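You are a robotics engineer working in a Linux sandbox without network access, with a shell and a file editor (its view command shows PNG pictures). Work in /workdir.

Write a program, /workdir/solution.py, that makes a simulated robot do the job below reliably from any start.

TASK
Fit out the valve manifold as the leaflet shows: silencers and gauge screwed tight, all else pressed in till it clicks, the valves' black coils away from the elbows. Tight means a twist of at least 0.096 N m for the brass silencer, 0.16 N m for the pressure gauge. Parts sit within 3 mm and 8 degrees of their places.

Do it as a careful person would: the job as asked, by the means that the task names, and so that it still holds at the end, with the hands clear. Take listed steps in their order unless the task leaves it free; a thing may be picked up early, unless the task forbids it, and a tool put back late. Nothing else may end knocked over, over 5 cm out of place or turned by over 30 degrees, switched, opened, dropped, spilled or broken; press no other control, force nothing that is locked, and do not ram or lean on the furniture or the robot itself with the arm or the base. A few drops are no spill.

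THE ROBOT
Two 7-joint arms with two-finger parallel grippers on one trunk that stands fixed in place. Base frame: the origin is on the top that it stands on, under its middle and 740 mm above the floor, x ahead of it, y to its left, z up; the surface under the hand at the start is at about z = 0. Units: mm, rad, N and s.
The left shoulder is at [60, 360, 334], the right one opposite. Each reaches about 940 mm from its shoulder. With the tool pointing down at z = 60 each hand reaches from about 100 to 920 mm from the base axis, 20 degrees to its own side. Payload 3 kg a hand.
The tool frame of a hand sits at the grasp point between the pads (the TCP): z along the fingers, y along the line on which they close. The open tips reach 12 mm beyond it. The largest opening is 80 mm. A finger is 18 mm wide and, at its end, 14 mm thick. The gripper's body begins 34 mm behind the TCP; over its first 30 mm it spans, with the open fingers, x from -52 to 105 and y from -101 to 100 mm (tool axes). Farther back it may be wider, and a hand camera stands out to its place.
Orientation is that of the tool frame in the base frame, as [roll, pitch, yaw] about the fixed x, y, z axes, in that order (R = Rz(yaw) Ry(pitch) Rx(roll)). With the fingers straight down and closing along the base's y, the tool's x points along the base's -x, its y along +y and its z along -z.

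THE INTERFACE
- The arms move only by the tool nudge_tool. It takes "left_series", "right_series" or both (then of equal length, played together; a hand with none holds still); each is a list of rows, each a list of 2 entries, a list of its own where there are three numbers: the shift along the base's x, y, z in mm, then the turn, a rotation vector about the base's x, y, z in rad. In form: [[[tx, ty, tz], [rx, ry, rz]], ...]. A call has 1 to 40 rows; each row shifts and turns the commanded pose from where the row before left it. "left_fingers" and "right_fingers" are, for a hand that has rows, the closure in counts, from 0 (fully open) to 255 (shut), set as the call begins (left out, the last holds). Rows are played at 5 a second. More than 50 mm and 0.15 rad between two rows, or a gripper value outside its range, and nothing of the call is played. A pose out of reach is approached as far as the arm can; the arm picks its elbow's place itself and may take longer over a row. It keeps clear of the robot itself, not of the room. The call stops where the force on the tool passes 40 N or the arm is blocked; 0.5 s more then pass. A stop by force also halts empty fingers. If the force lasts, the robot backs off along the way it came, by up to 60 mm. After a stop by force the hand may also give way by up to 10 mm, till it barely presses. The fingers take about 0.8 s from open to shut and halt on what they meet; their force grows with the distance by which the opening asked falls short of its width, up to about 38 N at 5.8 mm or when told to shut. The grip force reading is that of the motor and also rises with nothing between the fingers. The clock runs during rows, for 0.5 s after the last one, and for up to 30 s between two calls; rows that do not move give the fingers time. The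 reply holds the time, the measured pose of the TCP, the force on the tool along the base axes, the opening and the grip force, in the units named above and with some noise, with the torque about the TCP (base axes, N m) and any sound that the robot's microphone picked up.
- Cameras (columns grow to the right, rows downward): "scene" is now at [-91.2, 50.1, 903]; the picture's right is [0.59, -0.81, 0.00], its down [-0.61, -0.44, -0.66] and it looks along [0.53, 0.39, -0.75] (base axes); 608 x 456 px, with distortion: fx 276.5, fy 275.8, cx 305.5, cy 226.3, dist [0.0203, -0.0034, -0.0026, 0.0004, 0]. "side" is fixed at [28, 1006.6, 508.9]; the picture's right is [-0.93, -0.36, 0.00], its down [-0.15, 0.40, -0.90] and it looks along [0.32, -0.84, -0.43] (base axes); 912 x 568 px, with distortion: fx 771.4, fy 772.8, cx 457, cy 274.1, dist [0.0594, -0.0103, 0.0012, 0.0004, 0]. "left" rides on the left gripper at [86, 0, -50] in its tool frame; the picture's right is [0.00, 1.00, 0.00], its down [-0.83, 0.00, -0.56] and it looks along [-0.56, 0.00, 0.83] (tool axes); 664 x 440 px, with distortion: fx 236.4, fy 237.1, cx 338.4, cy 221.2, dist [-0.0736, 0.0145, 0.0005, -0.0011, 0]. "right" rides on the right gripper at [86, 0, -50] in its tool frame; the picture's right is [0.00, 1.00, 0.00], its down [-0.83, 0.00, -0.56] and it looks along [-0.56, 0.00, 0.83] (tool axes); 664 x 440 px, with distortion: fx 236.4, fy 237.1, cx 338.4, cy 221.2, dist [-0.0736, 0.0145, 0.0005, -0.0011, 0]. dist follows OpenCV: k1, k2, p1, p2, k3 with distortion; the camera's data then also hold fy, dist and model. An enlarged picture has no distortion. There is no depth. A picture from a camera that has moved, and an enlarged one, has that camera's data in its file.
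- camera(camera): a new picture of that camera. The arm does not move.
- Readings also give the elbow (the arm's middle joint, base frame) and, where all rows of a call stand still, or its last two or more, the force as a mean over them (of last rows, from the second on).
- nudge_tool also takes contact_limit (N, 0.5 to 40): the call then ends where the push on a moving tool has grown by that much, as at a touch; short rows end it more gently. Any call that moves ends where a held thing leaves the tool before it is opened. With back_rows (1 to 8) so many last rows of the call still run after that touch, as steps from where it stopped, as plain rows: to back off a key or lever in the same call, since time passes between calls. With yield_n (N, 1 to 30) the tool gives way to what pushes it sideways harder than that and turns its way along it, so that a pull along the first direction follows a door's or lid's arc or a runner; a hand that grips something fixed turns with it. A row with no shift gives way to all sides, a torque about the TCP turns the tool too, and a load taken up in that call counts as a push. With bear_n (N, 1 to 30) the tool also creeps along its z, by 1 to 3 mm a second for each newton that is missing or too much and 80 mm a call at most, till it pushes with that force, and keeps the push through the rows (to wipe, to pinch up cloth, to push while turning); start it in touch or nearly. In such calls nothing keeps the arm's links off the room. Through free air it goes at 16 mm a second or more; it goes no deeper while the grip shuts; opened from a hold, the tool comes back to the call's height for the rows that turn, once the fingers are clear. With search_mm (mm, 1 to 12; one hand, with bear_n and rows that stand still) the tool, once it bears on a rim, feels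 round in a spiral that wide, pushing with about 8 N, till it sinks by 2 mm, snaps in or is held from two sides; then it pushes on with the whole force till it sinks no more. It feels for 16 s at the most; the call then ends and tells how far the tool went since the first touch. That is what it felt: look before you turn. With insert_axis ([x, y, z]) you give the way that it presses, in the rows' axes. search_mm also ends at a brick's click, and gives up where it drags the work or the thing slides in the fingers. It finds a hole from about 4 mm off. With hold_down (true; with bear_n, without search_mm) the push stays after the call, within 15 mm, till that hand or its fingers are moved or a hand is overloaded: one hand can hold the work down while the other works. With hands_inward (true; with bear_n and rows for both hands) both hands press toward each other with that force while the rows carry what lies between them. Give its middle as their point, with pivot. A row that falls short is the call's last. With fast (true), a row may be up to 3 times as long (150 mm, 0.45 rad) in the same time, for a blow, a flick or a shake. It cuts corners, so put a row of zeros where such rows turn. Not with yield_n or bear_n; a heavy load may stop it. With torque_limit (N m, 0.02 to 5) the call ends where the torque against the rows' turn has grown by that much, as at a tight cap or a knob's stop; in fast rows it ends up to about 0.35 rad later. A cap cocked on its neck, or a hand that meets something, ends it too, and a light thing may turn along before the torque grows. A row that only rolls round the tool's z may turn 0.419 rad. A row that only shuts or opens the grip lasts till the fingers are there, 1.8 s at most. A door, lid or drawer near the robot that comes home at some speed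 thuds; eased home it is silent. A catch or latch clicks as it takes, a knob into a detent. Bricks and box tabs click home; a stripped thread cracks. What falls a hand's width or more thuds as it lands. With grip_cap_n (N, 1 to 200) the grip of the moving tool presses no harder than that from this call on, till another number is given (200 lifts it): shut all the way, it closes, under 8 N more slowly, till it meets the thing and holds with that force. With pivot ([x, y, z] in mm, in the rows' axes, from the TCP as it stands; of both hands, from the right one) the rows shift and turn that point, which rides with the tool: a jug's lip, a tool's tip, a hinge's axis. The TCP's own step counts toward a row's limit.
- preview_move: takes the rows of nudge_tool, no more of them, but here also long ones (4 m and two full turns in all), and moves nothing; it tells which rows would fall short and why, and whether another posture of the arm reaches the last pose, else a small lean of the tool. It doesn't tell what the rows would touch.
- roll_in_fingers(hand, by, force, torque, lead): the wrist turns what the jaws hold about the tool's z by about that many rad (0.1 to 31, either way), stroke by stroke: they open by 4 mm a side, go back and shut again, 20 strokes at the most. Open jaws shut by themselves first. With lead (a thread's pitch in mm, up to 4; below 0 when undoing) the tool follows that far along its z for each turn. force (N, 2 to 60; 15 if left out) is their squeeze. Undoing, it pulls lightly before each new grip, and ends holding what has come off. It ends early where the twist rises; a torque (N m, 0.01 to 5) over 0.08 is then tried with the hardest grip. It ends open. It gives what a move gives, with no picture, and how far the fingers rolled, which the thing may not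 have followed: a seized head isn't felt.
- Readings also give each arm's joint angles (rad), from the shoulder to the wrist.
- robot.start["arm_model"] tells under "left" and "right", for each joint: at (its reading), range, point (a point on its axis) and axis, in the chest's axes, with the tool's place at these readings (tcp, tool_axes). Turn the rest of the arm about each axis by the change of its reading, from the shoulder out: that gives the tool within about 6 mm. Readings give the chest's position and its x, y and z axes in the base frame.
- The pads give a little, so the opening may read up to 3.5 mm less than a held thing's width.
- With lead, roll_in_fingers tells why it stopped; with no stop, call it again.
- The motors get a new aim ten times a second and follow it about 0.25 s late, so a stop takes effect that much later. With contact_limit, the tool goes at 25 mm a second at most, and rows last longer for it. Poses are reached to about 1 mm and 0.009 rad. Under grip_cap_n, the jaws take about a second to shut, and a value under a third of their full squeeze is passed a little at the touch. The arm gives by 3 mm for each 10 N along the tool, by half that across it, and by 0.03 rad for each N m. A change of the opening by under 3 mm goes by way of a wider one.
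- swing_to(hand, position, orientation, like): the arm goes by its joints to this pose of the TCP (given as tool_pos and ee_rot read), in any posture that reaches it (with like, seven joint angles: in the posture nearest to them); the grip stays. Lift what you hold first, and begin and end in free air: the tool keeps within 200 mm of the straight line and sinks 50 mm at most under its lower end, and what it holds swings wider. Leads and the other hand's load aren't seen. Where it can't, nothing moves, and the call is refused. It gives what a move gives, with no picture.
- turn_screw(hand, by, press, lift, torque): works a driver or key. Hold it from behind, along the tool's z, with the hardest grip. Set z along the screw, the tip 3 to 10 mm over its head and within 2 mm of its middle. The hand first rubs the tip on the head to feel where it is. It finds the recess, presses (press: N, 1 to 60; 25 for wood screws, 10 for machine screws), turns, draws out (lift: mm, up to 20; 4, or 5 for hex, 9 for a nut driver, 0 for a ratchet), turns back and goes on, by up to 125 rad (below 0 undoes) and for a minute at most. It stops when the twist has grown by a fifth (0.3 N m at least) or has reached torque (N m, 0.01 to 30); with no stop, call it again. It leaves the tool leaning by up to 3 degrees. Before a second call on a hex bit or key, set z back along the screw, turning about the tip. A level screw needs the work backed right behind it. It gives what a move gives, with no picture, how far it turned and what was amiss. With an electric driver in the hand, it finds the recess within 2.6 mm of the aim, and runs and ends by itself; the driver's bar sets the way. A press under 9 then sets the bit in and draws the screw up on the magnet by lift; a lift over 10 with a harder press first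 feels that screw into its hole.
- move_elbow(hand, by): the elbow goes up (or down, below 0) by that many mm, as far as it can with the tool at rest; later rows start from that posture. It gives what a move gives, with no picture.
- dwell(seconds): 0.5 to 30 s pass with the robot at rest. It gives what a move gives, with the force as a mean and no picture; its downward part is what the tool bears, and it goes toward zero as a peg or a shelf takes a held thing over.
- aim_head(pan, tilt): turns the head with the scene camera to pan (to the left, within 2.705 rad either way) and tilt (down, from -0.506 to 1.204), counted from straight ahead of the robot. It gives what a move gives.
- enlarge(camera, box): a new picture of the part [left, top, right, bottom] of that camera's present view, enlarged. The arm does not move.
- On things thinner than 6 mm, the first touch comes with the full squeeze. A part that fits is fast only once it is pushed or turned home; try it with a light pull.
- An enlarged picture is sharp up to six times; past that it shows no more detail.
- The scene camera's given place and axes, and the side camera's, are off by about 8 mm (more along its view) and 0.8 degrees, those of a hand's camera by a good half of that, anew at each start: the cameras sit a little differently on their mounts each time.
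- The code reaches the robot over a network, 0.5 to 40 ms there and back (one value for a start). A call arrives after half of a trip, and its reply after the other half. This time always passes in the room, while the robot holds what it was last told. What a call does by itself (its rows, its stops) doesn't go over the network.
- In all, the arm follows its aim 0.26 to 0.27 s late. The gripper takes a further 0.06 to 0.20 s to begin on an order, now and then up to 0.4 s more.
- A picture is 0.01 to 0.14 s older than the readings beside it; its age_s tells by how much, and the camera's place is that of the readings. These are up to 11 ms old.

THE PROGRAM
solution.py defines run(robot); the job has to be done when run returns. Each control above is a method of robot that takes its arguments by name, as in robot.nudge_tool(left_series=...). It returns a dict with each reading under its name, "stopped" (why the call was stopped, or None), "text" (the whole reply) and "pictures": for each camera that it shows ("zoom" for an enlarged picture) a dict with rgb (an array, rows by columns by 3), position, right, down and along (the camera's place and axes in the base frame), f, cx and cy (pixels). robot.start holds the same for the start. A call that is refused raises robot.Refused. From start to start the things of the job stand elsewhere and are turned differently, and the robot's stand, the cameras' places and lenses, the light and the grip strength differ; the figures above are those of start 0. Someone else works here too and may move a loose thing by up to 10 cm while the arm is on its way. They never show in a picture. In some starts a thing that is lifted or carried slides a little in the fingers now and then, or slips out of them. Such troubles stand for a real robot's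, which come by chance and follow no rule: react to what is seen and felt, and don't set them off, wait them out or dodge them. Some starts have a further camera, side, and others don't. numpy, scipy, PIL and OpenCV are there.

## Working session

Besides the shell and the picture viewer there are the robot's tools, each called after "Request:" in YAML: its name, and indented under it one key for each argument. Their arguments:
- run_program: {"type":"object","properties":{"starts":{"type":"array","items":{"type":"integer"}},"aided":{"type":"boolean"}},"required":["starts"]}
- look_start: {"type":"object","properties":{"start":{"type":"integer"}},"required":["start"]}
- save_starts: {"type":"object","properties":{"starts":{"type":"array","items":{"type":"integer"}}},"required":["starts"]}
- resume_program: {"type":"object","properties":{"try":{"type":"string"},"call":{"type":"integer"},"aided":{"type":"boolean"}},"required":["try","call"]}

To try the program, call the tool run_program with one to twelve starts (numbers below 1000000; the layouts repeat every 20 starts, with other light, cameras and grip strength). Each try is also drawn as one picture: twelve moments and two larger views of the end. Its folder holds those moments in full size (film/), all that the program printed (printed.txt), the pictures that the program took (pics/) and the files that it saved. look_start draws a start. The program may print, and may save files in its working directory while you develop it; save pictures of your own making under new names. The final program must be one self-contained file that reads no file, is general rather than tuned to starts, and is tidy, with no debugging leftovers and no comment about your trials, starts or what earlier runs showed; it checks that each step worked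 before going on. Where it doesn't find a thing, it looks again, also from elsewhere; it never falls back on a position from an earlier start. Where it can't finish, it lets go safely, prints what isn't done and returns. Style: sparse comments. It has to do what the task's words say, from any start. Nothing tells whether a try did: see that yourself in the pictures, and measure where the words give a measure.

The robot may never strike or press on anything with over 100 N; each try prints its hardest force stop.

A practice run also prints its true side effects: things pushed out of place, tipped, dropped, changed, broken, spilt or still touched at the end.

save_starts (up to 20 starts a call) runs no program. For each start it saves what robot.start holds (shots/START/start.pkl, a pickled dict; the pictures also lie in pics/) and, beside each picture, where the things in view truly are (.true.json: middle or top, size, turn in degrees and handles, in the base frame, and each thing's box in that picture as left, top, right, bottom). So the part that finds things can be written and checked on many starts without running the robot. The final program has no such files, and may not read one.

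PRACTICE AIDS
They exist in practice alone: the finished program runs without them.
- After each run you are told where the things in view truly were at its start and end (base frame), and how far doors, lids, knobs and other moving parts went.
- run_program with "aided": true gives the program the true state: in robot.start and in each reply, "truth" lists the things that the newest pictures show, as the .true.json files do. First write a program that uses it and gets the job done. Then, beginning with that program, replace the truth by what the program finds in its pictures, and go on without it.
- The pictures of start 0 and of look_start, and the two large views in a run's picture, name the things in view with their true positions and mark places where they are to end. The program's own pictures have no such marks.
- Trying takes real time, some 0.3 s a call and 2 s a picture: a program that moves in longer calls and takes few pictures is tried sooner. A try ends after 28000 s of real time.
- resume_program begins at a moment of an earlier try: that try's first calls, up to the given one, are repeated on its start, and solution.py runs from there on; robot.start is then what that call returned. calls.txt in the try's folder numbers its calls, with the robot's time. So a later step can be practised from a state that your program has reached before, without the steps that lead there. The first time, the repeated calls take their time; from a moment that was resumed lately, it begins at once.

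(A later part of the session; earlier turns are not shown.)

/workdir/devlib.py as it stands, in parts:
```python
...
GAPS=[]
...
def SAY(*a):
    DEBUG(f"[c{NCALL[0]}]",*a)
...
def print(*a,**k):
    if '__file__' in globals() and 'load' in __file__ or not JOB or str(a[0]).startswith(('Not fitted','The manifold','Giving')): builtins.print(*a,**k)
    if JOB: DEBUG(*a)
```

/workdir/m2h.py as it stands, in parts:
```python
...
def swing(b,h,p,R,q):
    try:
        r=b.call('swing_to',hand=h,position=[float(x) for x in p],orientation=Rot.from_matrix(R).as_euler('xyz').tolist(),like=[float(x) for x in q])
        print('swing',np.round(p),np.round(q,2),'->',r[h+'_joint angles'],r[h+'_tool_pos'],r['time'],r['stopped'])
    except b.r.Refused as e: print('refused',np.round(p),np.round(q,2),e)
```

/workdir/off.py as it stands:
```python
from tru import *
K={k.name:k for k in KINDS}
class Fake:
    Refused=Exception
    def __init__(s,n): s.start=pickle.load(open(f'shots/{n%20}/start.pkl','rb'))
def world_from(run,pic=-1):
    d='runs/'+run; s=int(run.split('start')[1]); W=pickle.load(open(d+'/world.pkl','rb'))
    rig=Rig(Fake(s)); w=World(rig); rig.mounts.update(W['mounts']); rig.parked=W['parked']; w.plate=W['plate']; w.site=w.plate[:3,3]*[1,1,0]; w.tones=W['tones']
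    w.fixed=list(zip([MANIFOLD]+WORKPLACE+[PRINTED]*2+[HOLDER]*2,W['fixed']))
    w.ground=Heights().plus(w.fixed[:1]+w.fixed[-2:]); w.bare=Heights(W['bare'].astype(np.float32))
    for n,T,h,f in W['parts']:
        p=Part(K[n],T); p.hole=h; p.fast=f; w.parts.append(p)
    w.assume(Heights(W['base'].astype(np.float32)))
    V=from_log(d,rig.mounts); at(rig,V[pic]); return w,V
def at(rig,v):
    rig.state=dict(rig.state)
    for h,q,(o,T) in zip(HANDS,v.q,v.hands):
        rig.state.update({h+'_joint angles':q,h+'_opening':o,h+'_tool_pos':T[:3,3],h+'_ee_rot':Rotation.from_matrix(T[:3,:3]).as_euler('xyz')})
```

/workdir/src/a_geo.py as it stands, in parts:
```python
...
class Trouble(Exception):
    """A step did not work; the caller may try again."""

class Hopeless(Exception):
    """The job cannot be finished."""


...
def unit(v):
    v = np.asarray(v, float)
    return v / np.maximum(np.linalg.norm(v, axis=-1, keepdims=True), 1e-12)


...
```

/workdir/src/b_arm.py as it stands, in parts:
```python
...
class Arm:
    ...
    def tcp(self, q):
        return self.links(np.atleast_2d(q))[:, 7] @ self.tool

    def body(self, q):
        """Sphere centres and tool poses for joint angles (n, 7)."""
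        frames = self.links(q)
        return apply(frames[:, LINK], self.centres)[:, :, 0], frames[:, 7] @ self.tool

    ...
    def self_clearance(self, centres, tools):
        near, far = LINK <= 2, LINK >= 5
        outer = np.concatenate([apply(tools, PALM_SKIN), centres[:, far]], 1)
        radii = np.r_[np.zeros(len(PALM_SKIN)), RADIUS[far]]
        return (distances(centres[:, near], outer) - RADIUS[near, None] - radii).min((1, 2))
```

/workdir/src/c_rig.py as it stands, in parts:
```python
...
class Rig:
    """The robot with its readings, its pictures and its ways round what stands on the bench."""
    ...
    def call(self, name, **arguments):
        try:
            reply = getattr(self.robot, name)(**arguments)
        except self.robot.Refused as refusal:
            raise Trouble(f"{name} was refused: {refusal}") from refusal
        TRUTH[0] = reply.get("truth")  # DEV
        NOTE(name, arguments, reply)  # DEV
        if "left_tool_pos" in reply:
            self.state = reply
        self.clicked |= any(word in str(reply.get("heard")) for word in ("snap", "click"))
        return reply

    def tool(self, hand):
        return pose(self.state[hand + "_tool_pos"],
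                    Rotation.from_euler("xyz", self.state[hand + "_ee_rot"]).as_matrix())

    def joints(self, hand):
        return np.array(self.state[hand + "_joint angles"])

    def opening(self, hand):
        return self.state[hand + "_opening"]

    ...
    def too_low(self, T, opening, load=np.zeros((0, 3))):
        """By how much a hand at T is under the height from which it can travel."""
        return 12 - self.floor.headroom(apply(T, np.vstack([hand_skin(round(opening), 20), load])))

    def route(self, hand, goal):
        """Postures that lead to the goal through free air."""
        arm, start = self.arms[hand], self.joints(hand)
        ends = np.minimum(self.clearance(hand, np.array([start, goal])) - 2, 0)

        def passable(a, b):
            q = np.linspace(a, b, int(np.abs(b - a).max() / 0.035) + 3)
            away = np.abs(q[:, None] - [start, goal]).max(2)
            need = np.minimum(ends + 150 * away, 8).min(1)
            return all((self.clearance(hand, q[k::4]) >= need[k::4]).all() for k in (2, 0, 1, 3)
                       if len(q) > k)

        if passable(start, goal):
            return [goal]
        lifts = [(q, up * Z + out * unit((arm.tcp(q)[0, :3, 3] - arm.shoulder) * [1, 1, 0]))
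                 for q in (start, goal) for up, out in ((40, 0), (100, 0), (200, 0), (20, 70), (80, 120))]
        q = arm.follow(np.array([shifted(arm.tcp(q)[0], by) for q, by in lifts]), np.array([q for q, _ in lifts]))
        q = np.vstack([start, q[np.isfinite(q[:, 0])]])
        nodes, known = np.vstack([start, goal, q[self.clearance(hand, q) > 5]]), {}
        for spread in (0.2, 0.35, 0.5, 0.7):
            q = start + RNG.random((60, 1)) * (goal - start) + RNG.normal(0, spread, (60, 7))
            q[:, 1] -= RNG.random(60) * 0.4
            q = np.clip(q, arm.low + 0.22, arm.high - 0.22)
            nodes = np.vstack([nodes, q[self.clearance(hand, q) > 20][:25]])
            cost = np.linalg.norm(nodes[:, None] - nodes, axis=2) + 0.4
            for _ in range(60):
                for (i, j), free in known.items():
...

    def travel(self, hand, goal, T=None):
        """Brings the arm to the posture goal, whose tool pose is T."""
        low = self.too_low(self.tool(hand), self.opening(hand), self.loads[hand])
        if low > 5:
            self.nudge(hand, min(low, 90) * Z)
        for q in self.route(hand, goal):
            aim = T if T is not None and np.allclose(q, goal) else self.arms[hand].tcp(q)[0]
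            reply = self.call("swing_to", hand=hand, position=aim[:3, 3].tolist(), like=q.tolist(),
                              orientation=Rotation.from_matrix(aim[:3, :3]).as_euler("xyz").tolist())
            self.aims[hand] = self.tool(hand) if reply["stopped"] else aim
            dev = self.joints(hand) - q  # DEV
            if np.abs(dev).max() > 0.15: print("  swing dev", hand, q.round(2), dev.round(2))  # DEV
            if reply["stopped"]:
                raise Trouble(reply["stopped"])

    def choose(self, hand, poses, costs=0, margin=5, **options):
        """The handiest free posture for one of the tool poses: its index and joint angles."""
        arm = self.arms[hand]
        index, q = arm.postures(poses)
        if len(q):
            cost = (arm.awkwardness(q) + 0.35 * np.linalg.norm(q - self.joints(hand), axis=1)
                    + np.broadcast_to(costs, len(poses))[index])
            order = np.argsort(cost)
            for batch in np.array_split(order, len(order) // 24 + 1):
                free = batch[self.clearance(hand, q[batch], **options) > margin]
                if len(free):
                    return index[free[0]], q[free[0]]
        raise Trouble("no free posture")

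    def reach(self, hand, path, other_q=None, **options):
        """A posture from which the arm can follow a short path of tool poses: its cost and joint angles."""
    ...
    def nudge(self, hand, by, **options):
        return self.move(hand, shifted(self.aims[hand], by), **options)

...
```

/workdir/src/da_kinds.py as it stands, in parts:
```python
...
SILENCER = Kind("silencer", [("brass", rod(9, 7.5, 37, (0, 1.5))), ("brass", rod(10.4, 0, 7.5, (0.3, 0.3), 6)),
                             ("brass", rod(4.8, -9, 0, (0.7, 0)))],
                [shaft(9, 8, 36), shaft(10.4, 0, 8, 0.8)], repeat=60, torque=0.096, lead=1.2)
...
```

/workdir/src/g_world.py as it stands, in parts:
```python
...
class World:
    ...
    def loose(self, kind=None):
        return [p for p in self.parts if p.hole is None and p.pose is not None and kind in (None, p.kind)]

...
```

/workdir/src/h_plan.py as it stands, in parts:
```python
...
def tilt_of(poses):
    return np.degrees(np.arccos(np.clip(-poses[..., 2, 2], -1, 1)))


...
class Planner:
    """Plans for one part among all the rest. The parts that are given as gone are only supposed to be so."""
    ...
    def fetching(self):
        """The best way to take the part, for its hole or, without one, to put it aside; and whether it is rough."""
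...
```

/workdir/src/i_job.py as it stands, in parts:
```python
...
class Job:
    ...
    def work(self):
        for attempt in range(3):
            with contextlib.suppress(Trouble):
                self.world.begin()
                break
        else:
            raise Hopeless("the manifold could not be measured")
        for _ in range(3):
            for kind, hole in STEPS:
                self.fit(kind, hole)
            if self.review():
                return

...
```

Request:
run_program:
  starts: [10,11]
  aided: true

```text
start 10: the program crashed; ended at 13 s after 8 calls; force stops 0; side effects: none; picture: runs/023_start10/film.png
truly, at the start (base frame, mm): blue valve middle [326.0, 217.0, 27.0], turned 23.0 degrees; orange valve middle [205.0, 349.0, 27.0], turned 127.0 degrees; green valve middle [319.0, 313.0, 27.0], turned -124.0 degrees; blanking module middle [301.0, 385.0, 15.0], turned 49.0 degrees; elbow connector middle [518.0, -75.0, 19.0], turned 113.0 degrees; elbow connector middle [295.0, -80.0, 19.0], turned 53.0 degrees; elbow connector middle [329.0, 95.0, 19.0], turned 103.0 degrees; stop plug middle [483.0, -149.0, 17.0], turned 118.0 degrees; brass silencer middle [306.0, 2.0, 23.0], turned 60.0 degrees; brass silencer middle [346.0, 25.0, 23.0], turned 174.0 degrees; pressure gauge middle [404.0, -63.0, 33.0], turned -89.0 degrees; leaflet middle [572.0, 174.0, 133.0], turned -89.0 degrees; third main switch middle [570.0, 543.0, 8.0], turned to 90.0 degrees (shut 0.0, open 90.0); valve holder middle [405.0, 275.0, 10.0], turned -90.0 degrees; fitting holder middle [402.0, 19.0, 10.0], turned -89.0 degrees; output flange middle [410.0, -170.0, 7.0], turned -90.0 degrees
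truly, at the end (base frame, mm): blue valve middle [326.0, 217.0, 27.0], turned 23.0 degrees; orange valve middle [205.0, 349.0, 27.0], turned 127.0 degrees; green valve middle [319.0, 313.0, 27.0], turned -124.0 degrees; blanking module middle [301.0, 385.0, 15.0], turned 49.0 degrees; elbow connector middle [518.0, -75.0, 19.0], turned 113.0 degrees; elbow connector middle [295.0, -80.0, 19.0], turned 53.0 degrees; elbow connector middle [329.0, 95.0, 19.0], turned 103.0 degrees; stop plug middle [483.0, -149.0, 17.0], turned 118.0 degrees; brass silencer middle [306.0, 2.0, 23.0], turned 60.0 degrees; brass silencer middle [346.0, 25.0, 23.0], turned 174.0 degrees; pressure gauge middle [404.0, -63.0, 33.0], turned -89.0 degrees; leaflet middle [574.0, -390.0, 133.0], turned -90.0 degrees; pin carrier middle [405.0, -265.0, 29.0], turned -75.0 degrees; knurled nut middle [425.0, -345.0, 12.0], turned -90.0 degrees; knurled nut middle [425.0, -405.0, 12.0], turned -90.0 degrees; brass cam middle [310.0, -265.0, 10.0], turned -40.0 degrees
truly, parts that move: third main switch turns from 0 (shut) to 90 (open) degrees: 90 at the start, 90 to 90 on the way, 90 at the end
Traceback (most recent call last):
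  File "solution.py", line 2231, in run
    rig.arrive('left',path); rig.move('left',path[1]); rig.move('left',path[2],speed=8); rig.set_fingers('left',0); print(rig.opening('left')); rig.move('left',path[0])
    ~~~~~~~~~~^^^^^^^^^^^^^
  File "solution.py", line 480, in arrive
    raise Trouble("the arm cannot get there")
<run_path>.Trouble: the arm cannot get there

start 11: the program ran to its end; ended at 358 s after 110 calls; force stops 0; side effects: air silencer1 is still touched; picture: runs/023_start11/film.png
truly, at the start (base frame, mm): blue valve middle [399.0, 538.0, 27.0], turned -54.0 degrees; orange valve middle [288.0, 521.0, 27.0], turned -159.0 degrees; green valve middle [381.0, 366.0, 27.0], turned 9.0 degrees; blanking module middle [455.0, 297.0, 23.0], turned -90.0 degrees; elbow connector middle [382.0, 267.0, 19.0], turned 94.0 degrees; elbow connector middle [382.0, 229.0, 19.0], turned -6.0 degrees; elbow connector middle [460.0, 530.0, 19.0], turned 69.0 degrees; stop plug middle [503.0, -7.0, 17.0], turned 69.0 degrees; brass silencer middle [391.0, 96.0, 23.0], turned -18.0 degrees; brass silencer middle [384.0, 146.0, 23.0], turned -94.0 degrees; pressure gauge middle [372.0, 3.0, 22.0], turned 142.0 degrees; valve holder middle [455.0, 375.0, 10.0], turned -90.0 degrees; leaflet middle [624.0, 250.0, 133.0], turned -90.0 degrees; output flange middle [460.0, -70.0, 7.0], turned -90.0 degrees; third main switch middle [621.0, 642.0, 8.0], turned to 90.0 degrees (shut 0.0, open 90.0); fitting holder middle [455.0, 125.0, 10.0], turned -90.0 degrees
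truly, at the end (base frame, mm): blue valve middle [399.0, 538.0, 27.0], turned -54.0 degrees; orange valve middle [288.0, 521.0, 27.0], turned -159.0 degrees; green valve middle [381.0, 366.0, 27.0], turned 9.0 degrees; blanking module middle [455.0, 297.0, 23.0], turned -90.0 degrees; elbow connector middle [382.0, 267.0, 19.0], turned 94.0 degrees; elbow connector middle [382.0, 229.0, 19.0], turned -6.0 degrees; elbow connector middle [460.0, 530.0, 19.0], turned 69.0 degrees; stop plug middle [503.0, -7.0, 17.0], turned 69.0 degrees; brass silencer middle [391.0, 96.0, 23.0], turned -18.0 degrees; brass silencer middle [424.0, 113.0, 205.0], turned 62.0 degrees; pressure gauge middle [372.0, 3.0, 22.0], turned 142.0 degrees; fitting holder middle [455.0, 125.0, 10.0], turned -90.0 degrees; leaflet middle [624.0, 250.0, 133.0], turned -90.0 degrees; output flange middle [460.0, -70.0, 7.0], turned -90.0 degrees; ball bearing middle [370.0, -85.0, 6.0], turned -90.0 degrees; ring roller middle [295.0, -65.0, 10.0], turned -90.0 degrees
truly, parts that move: third main switch turns from 0 (shut) to 90 (open) degrees: 90 at the start, 90 to 90 on the way, 90 at the end
18.9
98
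```

```bash
cd /workdir && cat > t1.py <<'E'
from off import *
import collections
for s in (11,):
  rig=Rig(Fake(s)); arm=rig.arms['left']
  out=pickle.load(open(f'runs/023_start{s}/sw.pkl','rb'))
  print(collections.Counter(o[3][:60] for o in out))
  R=[]
  for a,b,e,msg,dt,_ in out:
    Q=np.linspace(a,b,40); TT=arm.tcp(Q); T=TT[:,:3,3]; d=unit(T[-1]-T[0]); t=np.clip((T-T[0])@d,0,np.linalg.norm(T[-1]-T[0])); off=np.linalg.norm(T-T[0]-np.outer(t,d),axis=1).max()
    c,t=arm.body(Q); sink=min(T[0,2],T[-1,2])-T[:,2].min(); tl=tilt_of(TT)
    R.append((e is None,off,sink,arm.self_clearance(c,t).min(),tl.max(),tl.max()-max(tl[0],tl[-1]),np.abs(b-a).max(),dt,T[:,2].min()))
  R=np.array(R); R=R[np.argsort(R[:,5])]
  for r in R[::1]: print(''.join(f'{x:6.0f}' if k not in(6,7) else f'{x:5.1f}' for k,x in enumerate(r)),end=' |' if 0 else '\n') if r[0] or r[5]>10 else 0
E
python t1.py | cut -c1-150
```

```text
Counter({'None': 74, 'it found no way there; nothing moved': 24})
     1    20     0    82    20     0  4.1  0.0   132
     1    10     0    69    20     0  4.9  0.0   132
     1    21     0    86    20     0  2.5  0.0   167
     1    13     0    86    20     0  3.0  0.0   167
     1     3     0    82    20     0  4.4  0.0   223
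     1     3     0    90    20     0  3.0  0.0   141
     1     9     0   107    20     0  3.4  0.0   122
     1    10     0    81    20     0  4.7  0.0   178
     1     3     0    90    20     0  3.1  0.0   126
     1   102     0    42    25     4  1.6  0.0   131
     1    22     0   101    25     5  1.0  0.0   119
     1   109     0    34    25     5  2.6  0.0   122
     1   114     0    93    27     7  3.2  0.0   133
     1   160     0    39    29     9  3.1  0.0   146
     1   101     0    85    30    10  1.6  0.0   147
     0    45     0    73    11    11  2.0  4.4   130
     1    91     0    92    31    11  2.9  0.0   132
     1   107     0    60    32    12  2.7  0.0   137
     1   155     0    39    33    13  2.6  0.0   168
     1   131     1    44    35    15  2.2  0.0   120
     1   140     3    26    37    17  2.6  0.0   124
     1   116     0   145    40    20  2.7  0.0   121
     1    99     0    25    40    20  2.4  0.0   177
     1   148     0    66    42    22  2.3  0.0   190
     1   116     0    47    42    42  2.5  0.0   125
```

```bash
cd /workdir && cat > t1.py <<'E'
from off import *
rig=Rig(Fake(11)); arm=rig.arms['left']
out=pickle.load(open(f'runs/023_start11/sw.pkl','rb')); R=[]
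for a,b,e,msg,dt,_ in out:
    Q=np.linspace(a,b,40); TT=arm.tcp(Q); T=TT[:,:3,3]; tl=tilt_of(TT)
    up=TT[:,:3,:3]@TT[0,2,:3]; rel=np.degrees(np.arccos(np.clip(up[:,2],-1,1)))
    R.append((rel.max(),f"{'R' if e is None else 'a'} rel {rel.max():.0f}/{rel[-1]:.0f} t{tl[0]:.0f}>{tl[-1]:.0f} dq{np.abs(b-a).max():.1f} dt{dt:.1f} d{np.linalg.norm(T[-1]-T[0]):.0f}"))
print(' | '.join(r[1] for r in sorted(R) if r[0]>3))
E
python t1.py
```

```text
a rel 3/0 t0>0 dq1.0 dt2.4 d74 | a rel 4/0 t20>20 dq0.9 dt2.5 d391 | a rel 4/0 t0>0 dq2.3 dt4.9 d380 | R rel 4/0 t20>20 dq1.6 dt0.0 d342 | R rel 5/0 t20>20 dq1.0 dt0.0 d119 | a rel 5/0 t0>0 dq3.1 dt6.9 d246 | a rel 6/0 t20>20 dq1.5 dt6.3 d146 | a rel 7/0 t20>20 dq1.4 dt4.3 d190 | a rel 7/0 t20>20 dq1.1 dt5.9 d234 | a rel 8/0 t0>0 dq1.9 dt4.1 d186 | a rel 8/0 t0>0 dq3.4 dt5.4 d216 | a rel 8/0 t20>20 dq0.9 dt2.3 d348 | a rel 9/0 t20>20 dq1.9 dt4.3 d152 | a rel 9/0 t0>0 dq1.1 dt3.0 d487 | a rel 11/0 t0>0 dq2.0 dt4.4 d225 | R rel 13/0 t20>20 dq1.6 dt0.0 d17 | R rel 19/0 t20>20 dq3.1 dt0.0 d65 | a rel 20/20 t0>20 dq2.0 dt4.7 d27 | a rel 20/20 t20>0 dq1.5 dt4.4 d363 | a rel 20/20 t20>0 dq0.4 dt3.7 d70 | a rel 20/20 t0>20 dq4.0 dt6.6 d364 | R rel 20/20 t20>0 dq2.2 dt0.0 d80 | a rel 20/20 t0>20 dq2.2 dt4.2 d288 | a rel 20/20 t0>20 dq1.3 dt3.6 d297 | a rel 20/20 t20>0 dq1.3 dt3.2 d165 | a rel 20/20 t0>20 dq1.8 dt3.7 d257 | a rel 20/20 t20>0 dq0.5 dt1.7 d196 | a rel 20/20 t20>0 dq1.0 dt2.7 d178 | a rel 20/20 t0>20 dq1.0 dt2.7 d124 | a rel 20/20 t20>0 dq2.1 dt4.4 d399 | a rel 20/20 t0>20 dq2.2 dt4.2 d255 | a rel 20/20 t0>20 dq0.6 dt3.3 d137 | a rel 20/20 t0>20 dq1.5 dt3.7 d437 | a rel 20/20 t0>20 dq1.6 dt3.3 d124 | a rel 20/20 t0>20 dq0.7 dt2.2 d238 | a rel 20/20 t0>20 dq2.2 dt4.0 d490 | R rel 20/20 t0>20 dq4.4 dt0.0 d105 | a rel 20/20 t20>0 dq1.3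 dt2.7 d137 | a rel 20/20 t0>20 dq3.5 dt7.1 d108 | a rel 20/20 t0>20 dq3.4 dt6.2 d312 | a rel 20/20 t20>0 dq1.6 dt3.4 d418 | a rel 20/20 t0>20 dq3.7 dt6.4 d116 | a rel 20/20 t20>0 dq1.2 dt2.9 d178 | a rel 20/20 t20>0 dq1.9 dt4.8 d200 | a rel 21/20 t0>20 dq4.1 dt8.1 d61 | a rel 22/20 t20>0 dq2.7 dt4.6 d158 | a rel 24/20 t20>0 dq2.9 dt6.1 d195 | a rel 24/20 t20>0 dq2.8 dt5.3 d145 | a rel 24/20 t20>0 dq3.6 dt7.0 d377 | R rel 25/0 t20>20 dq2.4 dt0.0 d342 | R rel 27/20 t20>0 dq4.1 dt0.0 d217 | a rel 27/20 t20>0 dq4.1 dt10.0 d322 | a rel 27/0 t20>20 dq4.1 dt6.6 d87 | R rel 27/20 t20>0 dq3.4 dt0.0 d160 | R rel 29/0 t20>20 dq2.3 dt0.0 d201 | R rel 31/20 t0>20 dq2.9 dt0.0 d120 | R rel 31/0 t20>20 dq4.7 dt0.0 d89 | R rel 34/0 t20>20 dq4.9 dt0.0 d111 | R rel 35/0 t20>20 dq2.7 dt0.0 d197 | a rel 40/40 t20>20 dq2.9 dt5.0 d177 | a rel 40/40 t20>20 dq4.4 dt11.7 d323 | R rel 40/40 t20>20 dq3.0 dt0.0 d54 | R rel 40/40 t20>20 dq3.1 dt0.0 d73 | a rel 40/40 t20>20 dq2.2 dt4.4 d321 | a rel 40/40 t20>20 dq4.5 dt9.2 d276 | a rel 40/40 t20>20 dq2.7 dt5.3 d167 | a rel 40/40 t20>20 dq3.5 dt6.2 d192 | a rel 40/40 t20>20 dq0.5 dt4.2 d213 | a rel 40/40 t20>20 dq1.0 dt2.3 d218 | a rel 40/40 t20>20 dq2.1 dt3.7 d203 | a rel 40/40 t20>20 dq0.8 dt2.7 d361 | a rel 40/40 t20>20 dq1.6 dt4.3 d327 | R rel 40/40 t20>20 dq3.0 dt0.0 d150 | a rel 40/40 t20>20 dq3.0 dt6.6 d311 | R rel 40/40 t20>20 dq2.5 dt0.0 d226 | a rel 40/40 t20>20 dq0.9 dt2.8 d187 | a rel 40/40 t20>20 dq2.6 dt5.3 d337 | a rel 40/40 t20>20 dq2.3 dt4.6 d218 | R rel 40/40 t20>20 dq2.7 dt0.0 d463 | a rel 40/40 t20>20 dq3.6 dt5.8 d136 | a rel 40/40 t20>20 dq3.1 dt6.8 d451 | R rel 42/0 t0>0 dq2.5 dt0.0 d226 | R rel 43/20 t20>0 dq2.6 dt0.0 d58 | R rel 45/40 t20>20 dq2.6 dt0.0 d163 | R rel 45/40 t20>20 dq3.2 dt0.0 d322 | R rel 49/40 t20>20 dq2.6 dt0.0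 d125
```

```bash
cd /workdir && cat > t1.py <<'E'
from off import *
rig=Rig(Fake(11)); arm=rig.arms['left']
out=pickle.load(open(f'runs/023_start11/sw.pkl','rb')); R=[]
for a,b,e,msg,dt,_ in out:
    b=b if e is None else e
    Q=np.linspace(a,b,40); TT=arm.tcp(Q); T=TT[:,:3,3]; tl=tilt_of(TT)
    g=TT[:,2,:3]; ang=lambda u,v:np.degrees(np.arccos(np.clip((u*v).sum(-1),-1,1)))
    excess=(ang(g,g[0])+ang(g,g[-1])-ang(g[0],g[-1])).max()
    near=np.minimum(ang(g,g[0]),ang(g,g[-1])).max()
    line=ang(g,unit(np.linspace(g[0],g[-1],40))).max()
    ex=dt-(0.9+1.35*np.abs(b-a).max())
    R.append((line,f"{'R' if e is None else 'a'} {line:.0f} x{excess:.0f} r{ang(g,g[0]).max()-ang(g[0],g[-1]):.0f} {'' if e is None else f'{ex:+.1f}'}"))
print(' | '.join(r[1] for r in sorted(R)))
E
python t1.py
```

```text
a 0 x0 r0 +0.0 | a 0 x0 r0 -0.2 | a 0 x1 r0 +0.4 | a 0 x0 r0 +0.3 | a 1 x1 r0 -0.1 | a 1 x0 r0 +0.7 | a 1 x0 r0 +2.2 | a 1 x1 r1 -0.1 | a 1 x0 r0 +1.6 | a 1 x3 r1 +0.7 | a 2 x3 r2 +0.4 | a 2 x4 r2 +0.0 | a 2 x4 r2 +0.5 | a 2 x0 r0 +0.4 | a 2 x0 r0 +0.1 | a 2 x0 r0 +2.6 | a 2 x5 r2 +1.9 | a 2 x5 r2 +0.2 | a 3 x5 r2 +0.8 | a 3 x1 r0 +0.4 | a 3 x1 r0 +1.6 | a 4 x7 r3 +0.4 | a 4 x1 r0 +0.0 | a 4 x1 r0 +0.4 | a 4 x2 r0 +0.6 | a 4 x9 r4 +0.9 | R 5 x9 r4  | R 5 x10 r5  | a 5 x2 r0 +1.0 | a 5 x1 r0 +1.1 | a 5 x10 r5 +1.8 | a 5 x2 r0 +0.1 | a 6 x3 r0 +0.5 | a 6 x3 r0 +0.4 | a 6 x12 r6 +3.4 | a 7 x13 r6 +1.5 | a 7 x4 r0 +0.5 | a 7 x4 r0 +0.8 | a 7 x14 r7 +0.6 | a 7 x14 r7 +3.5 | a 7 x14 r7 +0.4 | a 8 x2 r0 +0.6 | a 8 x3 r0 +0.8 | a 8 x16 r8 -0.1 | a 9 x6 r0 +0.4 | a 9 x18 r9 +0.6 | a 9 x3 r0 +1.2 | a 9 x6 r0 +0.2 | a 9 x18 r9 +0.9 | a 9 x7 r1 +1.3 | a 10 x20 r10 +0.8 | a 10 x8 r0 +1.1 | a 12 x7 r0 +0.1 | a 12 x10 r2 +0.1 | a 12 x10 r0 +0.4 | a 12 x10 r0 +0.4 | R 13 x26 r13  | a 14 x11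 r3 +1.3 | a 14 x13 r4 +0.6 | a 15 x14 r5 +1.2 | a 16 x14 r0 +1.5 | a 16 x14 r0 +0.5 | a 17 x12 r0 +0.7 | a 17 x16 r0 +0.3 | a 18 x17 r0 +0.7 | R 18 x16 r7  | a 18 x17 r7 +3.6 | a 18 x13 r0 +0.6 | R 18 x19 r8  | a 18 x13 r0 +4.9 | R 18 x37 r18  | R 19 x17 r0  | a 19 x14 r0 +0.2 | R 19 x14 r0  | R 19 x15 r0  | a 20 x15 r0 +1.6 | a 20 x15 r0 -0.0 | R 20 x16 r0  | R 20 x16 r0  | R 21 x24 r11  | a 21 x18 r0 +0.1 | a 21 x18 r0 +1.7 | a 22 x18 r0 +2.2 | a 22 x18 r0 +0.5 | R 23 x13 r5  | R 25 x50 r25  | R 25 x21 r5  | R 26 x34 r0  | a 26 x32 r1 +1.7 | a 27 x53 r26 +0.2 | R 29 x58 r29  | R 31 x33 r0  | R 32 x63 r31  | R 32 x33 r10  | R 34 x68 r34  | R 35 x69 r35  | R 39 x59 r23  | R 42 x84 r42 
```

```bash
cd /workdir && cat > t1.py <<'E'
from off import *
w,V=world_from('021_start2',69); rig=w.rig
p=[p for p in w.loose(SILENCER)][0]
t0=time.time();P=Planner(w,p,13); v,r=P.fetching(); print(time.time()-t0,v.cost,v.hand,v.path[0],v.path[2])
print(rig.reach(v.hand,v.path), GAPS)
print(rig.reach(v.hand,v.path,rig.joints('right')),rig.joints('right'),rig.parked['right'],rig.joints('left'))
E
python t1.py; tail -5 runs/021_start2/debug.txt | cut -c1-200
```

```text
21.278966188430786 6.982687656375434 left [[ -0.96   0.03  -0.28 177.59]
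 [  0.02   1.     0.01 -70.21]
 [  0.28   0.    -0.96  81.04]
 [  0.     0.     0.     1.  ]] [[ -0.96   0.03  -0.28 177.59]
 [  0.02   1.     0.01 -70.21]
 [  0.28   0.    -0.96  15.64]
 [  0.     0.     0.     1.  ]]
(inf, None) [array([132.51, 134.03, 136.95, 128.26, 129.95, 133.09, 153.19, 158.35, 164.64, 157.23, 158.37, 164.65, 112.38, 117.61, 126.9 , 161.29, 162.41, 164.68, 153.22, 158.38, 164.66, 135.31, 136.75, 139.58]), array([137.49, 107.09,  72.09, 137.49, 107.09,  72.08, 137.5 , 107.11,  72.11, 137.51, 107.11,  72.11, 137.51, 107.11,  72.11, 137.46, 107.06,  72.06, 137.47, 107.07,  72.06, 137.47, 107.06,  72.05]), array([385.  , 385.01, 385.01, 384.98, 384.98, 384.99, 357.53, 346.58, 335.95, 346.53, 346.54, 335.9 , 384.91, 384.91, 384.91, 335.83, 335.83, 335.84, 357.48, 346.54, 335.91, 384.97, 384.97, 384.97]), array([  inf,   inf,   inf, 75.11,   inf,   inf,   inf,   inf,   inf,   inf,   inf,   inf, 60.22, 62.76, 65.96,   inf,   inf,   inf,   inf,   inf,   inf,   inf,   inf,   inf]), array([  16.02,    7.69,    4.21,   23.97,   15.82,   13.18,  -42.33,  -77.15, -121.04,  -88.14,  -77.43, -121.3 ,   81.82,   78.17,   75.03, -115.38, -117.68, -125.13,  -42.38,  -77.21, -121.07,
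         14.03,    6.23,    2.46]), array([-1.12,  0.14, -9.98, -1.11,  0.14, -9.98, -1.08,  0.17, -9.94, -1.08,  0.17, -9.94, -1.09,  0.17, -9.95, -1.09,  0.15, -9.95, -1.09,  0.15, -9.95, -1.05,  0.18, -9.92]), array([120.22, 140.5 , 166.5 , 120.2 , 140.49, 166.49, 120.23, 140.51, 166.51, 120.23, 140.51, 166.51, 120.14, 140.43, 166.44, 120.26, 140.54, 166.55, 120.24, 140.53, 166.54, 120.19, 140.48, 166.49]), array([203.66, 224.52, 250.82, 203.65, 224.51, 250.81, 203.63, 224.49, 250.79, 203.63, 224.49, 250.79, 203.62, 224.48, 250.79, 203.66, 224.53, 250.83, 203.65, 224.51, 250.83, 203.62, 224.49, 250.8 ])]
(inf, None) [ 0.14 -0.6   0.07  2.47  0.04  1.27  0.97] [ 0.15 -0.6   0.06  2.47  0.03  1.27  0.97] [ 0.96  0.04  0.15  2.61  0.81  0.62 -0.64]
2135 #70 [c195] pick silencer [190.7 -70.5   8.2] t91.3 y94 ERR[-0.3 -0.5 -0.8] t90 y-1 left 6.98 20.80 33.80 16.26 False False
2145 #70 silencer: the arm cannot get there
2145 #70 [c196] TROUBLE the arm cannot get there
2145 #70 Giving up: the silencer could not be fitted.
2148 #70 Not fitted: silencer, gauge, blue valve, orange valve, blanking module, green valve, elbow, elbow, elbow, plug
```

```bash
cd /workdir && cat > t1.py <<'E'
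from off import *
w,V=world_from('021_start2',67); rig=w.rig
v=V[67]; t=[t for t in v.truth if 'silencer' in t['name']]; print(t, v.tag, v.tool)
cv2.imwrite('v/a.png',np.hstack([bgr(V[66]),bgr(v)]))
E
python t1.py; grep -n "c144" -A8 runs/021_start2/debug.txt | cut -c1-200; sed -n 150,250p src/f_find.py
```

```text
[{'name': 'brass silencer', 'centre': [224.0, 259.0, 41.0], 'size': [21.0, 18.0, 46.0], 'yaw': -34.0, 'tilt': 0, 'foot_top_z': [18.0, 64.0]}, {'name': 'brass silencer', 'centre': [346.0, -50.0, 77.0], 'size': [21.0, 18.0, 46.0], 'yaw': 122.0, 'tilt': 90, 'foot_top_z': [64.0, 91.0]}] held [[ -0.85  -0.52   0.03 340.3 ]
 [ -0.52   0.85   0.02 -54.2 ]
 [ -0.03  -0.    -1.    81.6 ]
 [  0.     0.     0.     1.  ]]
41:1109 #66 [c144]  judged silencer [224.1 259.   40.5] t0.0 y21 ERR[ 0.1  0.  -0.5] t0 y56 1.59 0.55 0.03 True
42:1123 #66 [c144] pick silencer [347.  -50.3   9. ] t91.7 y-28 ERR[ 1.  -0.3  0. ] t90 y-148 left 12.72 18 26.00 1.69 False False
43-1143 #67 [c149]  hover 1.53 [-0.3  0.5 -0.  -0.   0.   0.6]
44-1157 #68    held 0.99 1.24 [-0.   0.3  0.3 20.   0.4  0. ] [ 0.3 -0.3  3.7 31.9  8.  -1.1]
45-1157 #68 [c155] held silencer [347.1 -50.4  75.7] t83.8 y-69 ERR[ 1.1 -0.4 -1.3] t90 y-148 1.24 16.80
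46-1159 #68 [c155] onward inf inf
47-1160 #68 [c155] put 0.36 [198.36 -70.58  15.39]
48-1192 #68       call 159 nudge_tool left [198.1, -70.3, 14.5] [0.0, 0.0, 1.6] [0.0, 0.02, 0.0] 16.80 {'stopped': "stopped in row 14 (left hand): the force on the tool changed by as much as was asked
49-1217 #70  seen silencer [190.7 -70.5   8.2] t91.3 y94 ERR[-0.3 -0.5 -0.8] t90 y-1 1.66 2
50-1234 #70 [c168] pick silencer [190.7 -70.5   8.2] t91.3 y94 ERR[-0.3 -0.5 -0.8] t90 y-1 left 6.98 20.80 33.80 16.26 False False
        seen = (grid - view.pose[:3, 3]) @ view.pose[:3, 2] < sight.depth[cells]
        sums += patch[cells] * seen
        counts += seen
    merit = sums / counts
    peaks = np.argwhere((merit == ndimage.maximum_filter(merit, (7, 7, 11))) & (merit > 0.04))
    return [(merit[tuple(p)], piece, grid[tuple(p)]) for p in peaks]


def refine(solid, T, sights, reaches=(2, 1.2, 0.7, 0.5), stiffness=(0.3,) * 6, axes=np.eye(3)):
    """Fits a solid's rims to the edges in the pictures; also gives the share of the rims that found one.

    Stiffness holds it to the given pose, for each mm along and each degree about the axes.
    """
    prior = T
    hold = np.array(stiffness) * np.repeat([1, 180 / np.pi], 3)
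    hold = hold[:, None] * np.kron(np.eye(2), axes.T)
    for reach in reaches:
        rows, misses, weights = [np.zeros((0, 6))], [[]], [[]]
        for sight in sights:
            view = sight.view
            scale = view.scale(apply(T, solid.middle[None])[0])
            points, normals, _ = outline(solid, T, view, max(scale * solid.radius / 25, 2.5))
            points = apply(T, points)
            pixels = view.project(points)
            depth = (points - view.pose[:3, 3]) @ view.pose[:3, 2]
            free = np.all([depth < sight.depth[sight.cells(pixels + k * normals)] + 4 for k in (-2, 3)], 0)
            if free.sum() < 3:
                continue
            points, normals, pixels = points[free], normals[free], pixels[free]
            offsets, sure = find_edges(view, pixels, normals, max(reach * scale, 1.2))
            slopes = np.transpose([((view.project(points + e * 0.01) - pixels) * normals).sum(1) for e in (X, Y, Z)])
            slopes *= 100 / scale
            rows.append(np.c_[slopes, np.cross(points - T[:3, 3], slopes)])
            misses.append(offsets / scale)
            weights.append(sure * min(scale / 3, 1.5))
        rows, misses, weights = np.vstack(rows), np.concatenate(misses), np.concatenate(weights)
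        step = np.zeros(6)
        for _ in range(6):
            w = weights / (1 + ((misses - rows @ step) / (0.4 * reach)) ** 2)
            step = np.linalg.solve(rows.T * w @ rows + hold.T @ hold,
                                   rows.T * w @ misses + hold.T @ hold @ difference(T, prior))
        T = stepped(T, step)
    found = (weights > 0.15) & (np.abs(misses - rows @ step) < 0.6)
    return T, found.sum() / (len(found) + 10)


def quality(solid, T, sights):
    total, shown = agreement(solid, T[None], sights)
    return total[0] / (shown[0] + 0.2 * solid.radius ** 2)


def unlike(kind, A, B):
    axes = 0 if kind.repeat == 360 else 2
    return np.abs(A[:3, axes:3] - B[:3, axes:3]).max() > 0.35 or np.linalg.norm(A[:3, 3] - B[:3, 3]) > 6


def mark(kind, T, sights, ground=None, **options):
    """A pose after fitting, and its mark: about 1.4 for the real thing."""
    T, edges = refine(kind, T, sights, **options)
    return T, quality(kind, T, sights) + edges - (0.4 * unrest(kind, T, ground) if ground else 0)


def distinct(kind, poses):
    kept = []
    for T in poses:
        if all(unlike(kind, T, U) for U in kept):
            kept.append(T)
    return kept


def examine(kind, piece, spot, sights, ground, effort):
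    """The best pose, with its mark, for a part that has one piece at about a spot."""
    poses, groups = resting_poses(kind, piece, spot, ground.under(spot + ring(8, 0, 6)).max())
    scores, shown = agreement(kind, poses, sights)
    order = np.argsort(-scores + 0.1 * shown * unrest(kind, poses, ground))
    firsts = order[np.sort(np.unique(groups[order], return_index=True)[1])]
    firsts = firsts[(np.arange(len(firsts)) < 3 * effort) | (groups[firsts] < 4)]
    poses = climb(kind, poses[firsts], sights, (4, 4, 0, 0, 0, 12), ground, rounds=8, tries=14)
    if quality(kind, poses[0], sights) < 0.08:
        return poses[0], 0
    upright = [T for T in poses if T[2, 2] > 0.99][:2]
    freed = climb(kind, poses[:2 * effort], sights, (2, 2, 2, 8, 8, 6), ground, rounds=10, tries=16)
    poses = distinct(kind, upright) + distinct(kind, freed)[:effort]
    fitted = sorted((mark(kind, T, sights, ground, reaches=(2, 1.2)) for T in poses), key=lambda f: -f[1])
    return max((mark(kind, T, sights, ground, reaches=(1.2, 0.7, 0.5)) for T, _ in fitted[:2]), key=lambda f: f[1])


def polish(kind, T, sights, ground):
    """Tries the poses that look much the same, and those close by."""
    body = pose(kind.corners[0].mean(0))
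    best = mark(kind, T, sights, ground)
    for a, b in itertools.product((0, 90, 180, 270), (0, 180)):
        twin = T @ body @ pose(R=turn(X, a) @ turn(Z, b)) @ inverse(body)
        if unlike(kind, T, twin) and quality(kind, twin, sights) > quality(kind, T, sights) - 0.3:
            best = max(best, mark(kind, twin, sights, ground), key=lambda f: f[1])
    for _ in range(4 if best[0][2, 2] > 0.998 else 16):
        near = stepped(best[0] @ body, RNG.normal(0, [1, 1, 1.5, 0.12, 0.12, 0.08])) @ inverse(body)
        best = max(best, mark(kind, near, sights, ground), key=lambda f: f[1])
    return best
```

View /workdir/v/a.png

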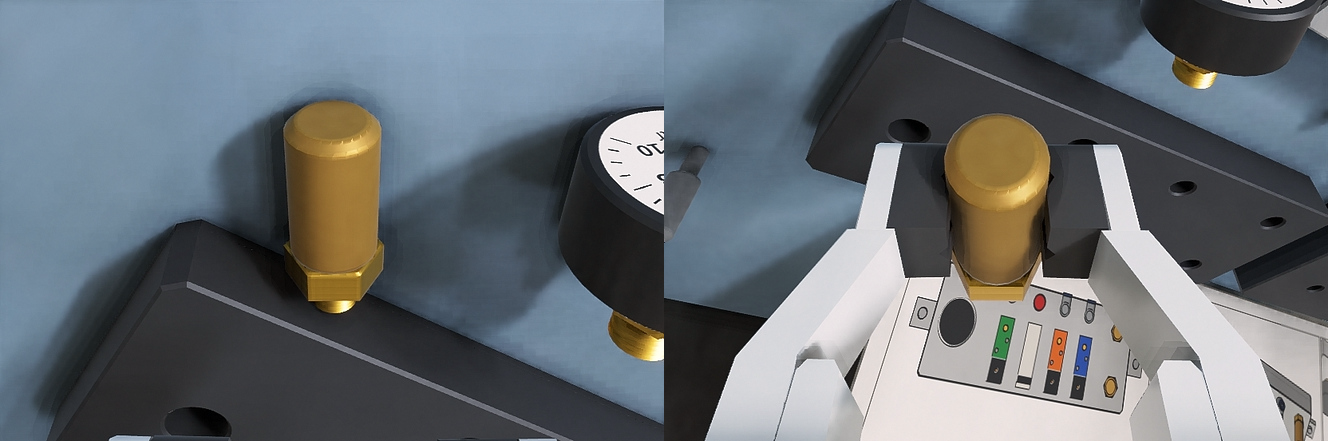

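```bash
cd /workdir && python - <<'E'
import re
def sub(f,a,b,n=1):
    s=open(f).read(); assert a in s,(f,a); open(f,'w').write(s.replace(a,b,n))
sub('src/a_geo.py','''class Hopeless(Exception):''','''class Refusal(Trouble):
    """The robot did not carry out a call."""


class Hopeless(Exception):''')
sub('src/c_rig.py','raise Trouble(f"{name} was refused','raise Refusal(f"{name} was refused')
sub('src/c_rig.py','''    def route(self, hand, goal):
        """Postures that lead to the goal through free air."""''','''    def route(self, hand, goal, direct):
        """Postures that lead to the goal through free air."""''')
sub('src/c_rig.py','''        if passable(start, goal):
            return [goal]''','''        if direct and passable(start, goal):
            return [goal]''')
sub('src/c_rig.py','''> 5]]), {}''','''> 5]]), {(0, 1): False}''')
s=open('src/c_rig.py').read()
a=s.index('    def travel('); b=s.index('    def choose(')
s=s[:a]+'''    def swing(self, hand, q, T=None, retries=2):
        """Goes straight by the joints to the posture q; in legs, where the robot might choose another way."""
        arm, half = self.arms[hand], (self.joints(hand) + q) / 2
        way = arm.tcp(np.linspace(self.joints(hand), q, 9))
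        bow = way - np.linspace(way[0], way[-1], 9)
        lean = np.linalg.norm(bow[:, 2, :3], axis=1).max() if len(self.loads[hand]) else 0
        if np.linalg.norm(bow[:, :3, 3], axis=1).max() < 150 and bow[:, 2, 3].min() > -35 and lean < 0.13:
            T = way[-1] if T is None else T
            try:
                reply = self.call("swing_to", hand=hand, position=T[:3, 3].tolist(), like=q.tolist(),
                                  orientation=Rotation.from_matrix(T[:3, :3]).as_euler("xyz").tolist())
            except Refusal:
                SAY("refused", self.joints(hand), q, retries)  # DEV
                if not retries:
                    raise
                retries -= 1
            else:
                self.aims[hand] = self.tool(hand) if reply["stopped"] else T
                dev = self.joints(hand) - q  # DEV
                if np.abs(dev).max() > 0.35: print("  swing dev", hand, q.round(2), dev.round(2))  # DEV
                if reply["stopped"]:
                    raise Trouble(reply["stopped"])
                return
        self.swing(hand, half, None, retries)
        self.swing(hand, q, T, retries)

    def travel(self, hand, goal, T=None):
        """Brings the arm to the posture goal, whose tool pose is T."""
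        low = self.too_low(self.tool(hand), self.opening(hand), self.loads[hand])
        if low > 5:
            self.nudge(hand, min(low, 90) * Z)
        for direct in (True, False, False):
            with contextlib.suppress(Refusal):
                for q in self.route(hand, goal, direct)[:-1]:
                    self.swing(hand, q)
                return self.swing(hand, goal, T)
        raise Trouble("the arm would not swing there")

'''+s[b:]
open('src/c_rig.py','w').write(s)
sub('src/i_job.py','''        for _ in range(3):
            stopped = self.rig.roll''','''        for _ in range(10):
            stopped = self.rig.roll''')
E
grep -n "elbow" /tmp/mock22.txt | grep pick | head -5; grep -n -A12 "pick elbow" /tmp/mock22.txt | head -40 | cut -c1-170
```

```text
97:pick elbow [ 291.4 -123.4   19.2] t0.6 y146 left 11.028964753005303 14 27.0 0.6491746236542666 False False
102:pick elbow [ 497.9 -114.6   19. ] t0.7 y78 right 11.048373539537696 14 27.0 0.7122098048300108 False False
107:pick elbow [336.9 257.    6.5] t91.2 y-137 right 14.48539139707812 26.0 39.0 4.999999999999115 True False
111:pick elbow [ 351.2 -120.    17.5] t0.0 y0 left 17.0051015282979 14 27.0 0.0 False False
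116:pick elbow [240.6 -71.1  17.5] t0.0 y-60 left 17.060382837244642 14 27.0 0.0 False False
97:pick elbow [ 291.4 -123.4   19.2] t0.6 y146 left 11.028964753005303 14 27.0 0.6491746236542666 False False
98- hover 1.4306215335497676 [0. 0. 0. 0. 0. 0.]
99-held elbow [ 291.4 -123.3   86.1] t0.6 y146 1.5 13
100-onward inf inf
101-put 0.10236232639757223 [242.13 -73.68  27.5 ]
102:pick elbow [ 497.9 -114.6   19. ] t0.7 y78 right 11.048373539537696 14 27.0 0.7122098048300108 False False
103- hover 1.387975096920662 [0. 0. 0. 0. 0. 0.]
104-held elbow [ 497.7 -114.5   86. ] t0.7 y78 1.5 13
105-onward inf inf
106-put 1.7723342121286292 [ 354.25 -120.     27.5 ]
107:pick elbow [336.9 257.    6.5] t91.2 y-137 right 14.48539139707812 26.0 39.0 4.999999999999115 True False
108- hover 1.4245849865219489 [0. 0. 0. 0. 0. 0.]
109-held elbow [336.9 257.   73.8] t91.2 y-137 1.5 25.0
110-put 2.2703062879906266 [187.5  -45.55  14.99]
111:pick elbow [ 351.2 -120.    17.5] t0.0 y0 left 17.0051015282979 14 27.0 0.0 False False
112- hover 1.4875 [0. 0. 0. 0. 0. 0.]
113-held elbow [ 351.2 -120.    86. ] t0.0 y0 1.5 13
114-onward inf inf
115-put 1.5236230778323185 [ 353.68 -122.12   27.5 ]
116:pick elbow [240.6 -71.1  17.5] t0.0 y-60 left 17.060382837244642 14 27.0 0.0 False False
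117- hover 1.4008974596215562 [0. 0. 0. 0. 0. 0.]
118-held elbow [240.6 -71.1  86. ] t0.0 y-60 1.5 13
119-onward inf inf
120-put 0.6319949134387524 [260.   -64.25  27.5 ]
121:pick elbow [179.4 -41.1   5.7] t91.2 y-117 left 20.446395033614863 26.0 39.0 0.0 True False
122- hover 1.4050612649778584 [0. 0. 0. 0. 0. 0.]
123-held elbow [179.4 -41.1  73.8] t91.2 y-117 1.5 25.0
124-put 0.5150515166865036 [201.44 -79.22  15.1 ]
125:pick elbow [ 351.1 -120.6   17.5] t0.0 y-30 left 23.000566867540066 14 27.0 0.0 False False
126- hover 1.4375 [0. 0. 0. 0. 0. 0.]
127-held elbow [ 351.1 -120.6   86. ] t0.0 y-30 1.5 13
128-onward inf inf
129-put 1.5236237167437225 [ 353.68 -122.12   30.5 ]
130:pick elbow [260.  -61.3  17.5] t0.0 y-90 left 23.00136031874807 14 27.0 0.0 False False
131- hover 1.3875 [0. 0. 0. 0. 0. 0.]
132-held elbow [260.  -61.3  86. ] t0.0 y-90 1.5 13
133-onward inf inf
134-put 1.0589812200953173 [260.   -64.25  27.5 ]
135:pick elbow [190.1 -81.2   5.7] t91.2 y-87 left 26.018863312829982 14 27.0 1.1925852489920374 False False
136- hover 1.3943232617341257 [0. 0. 0. 0. 0. 0.]
```

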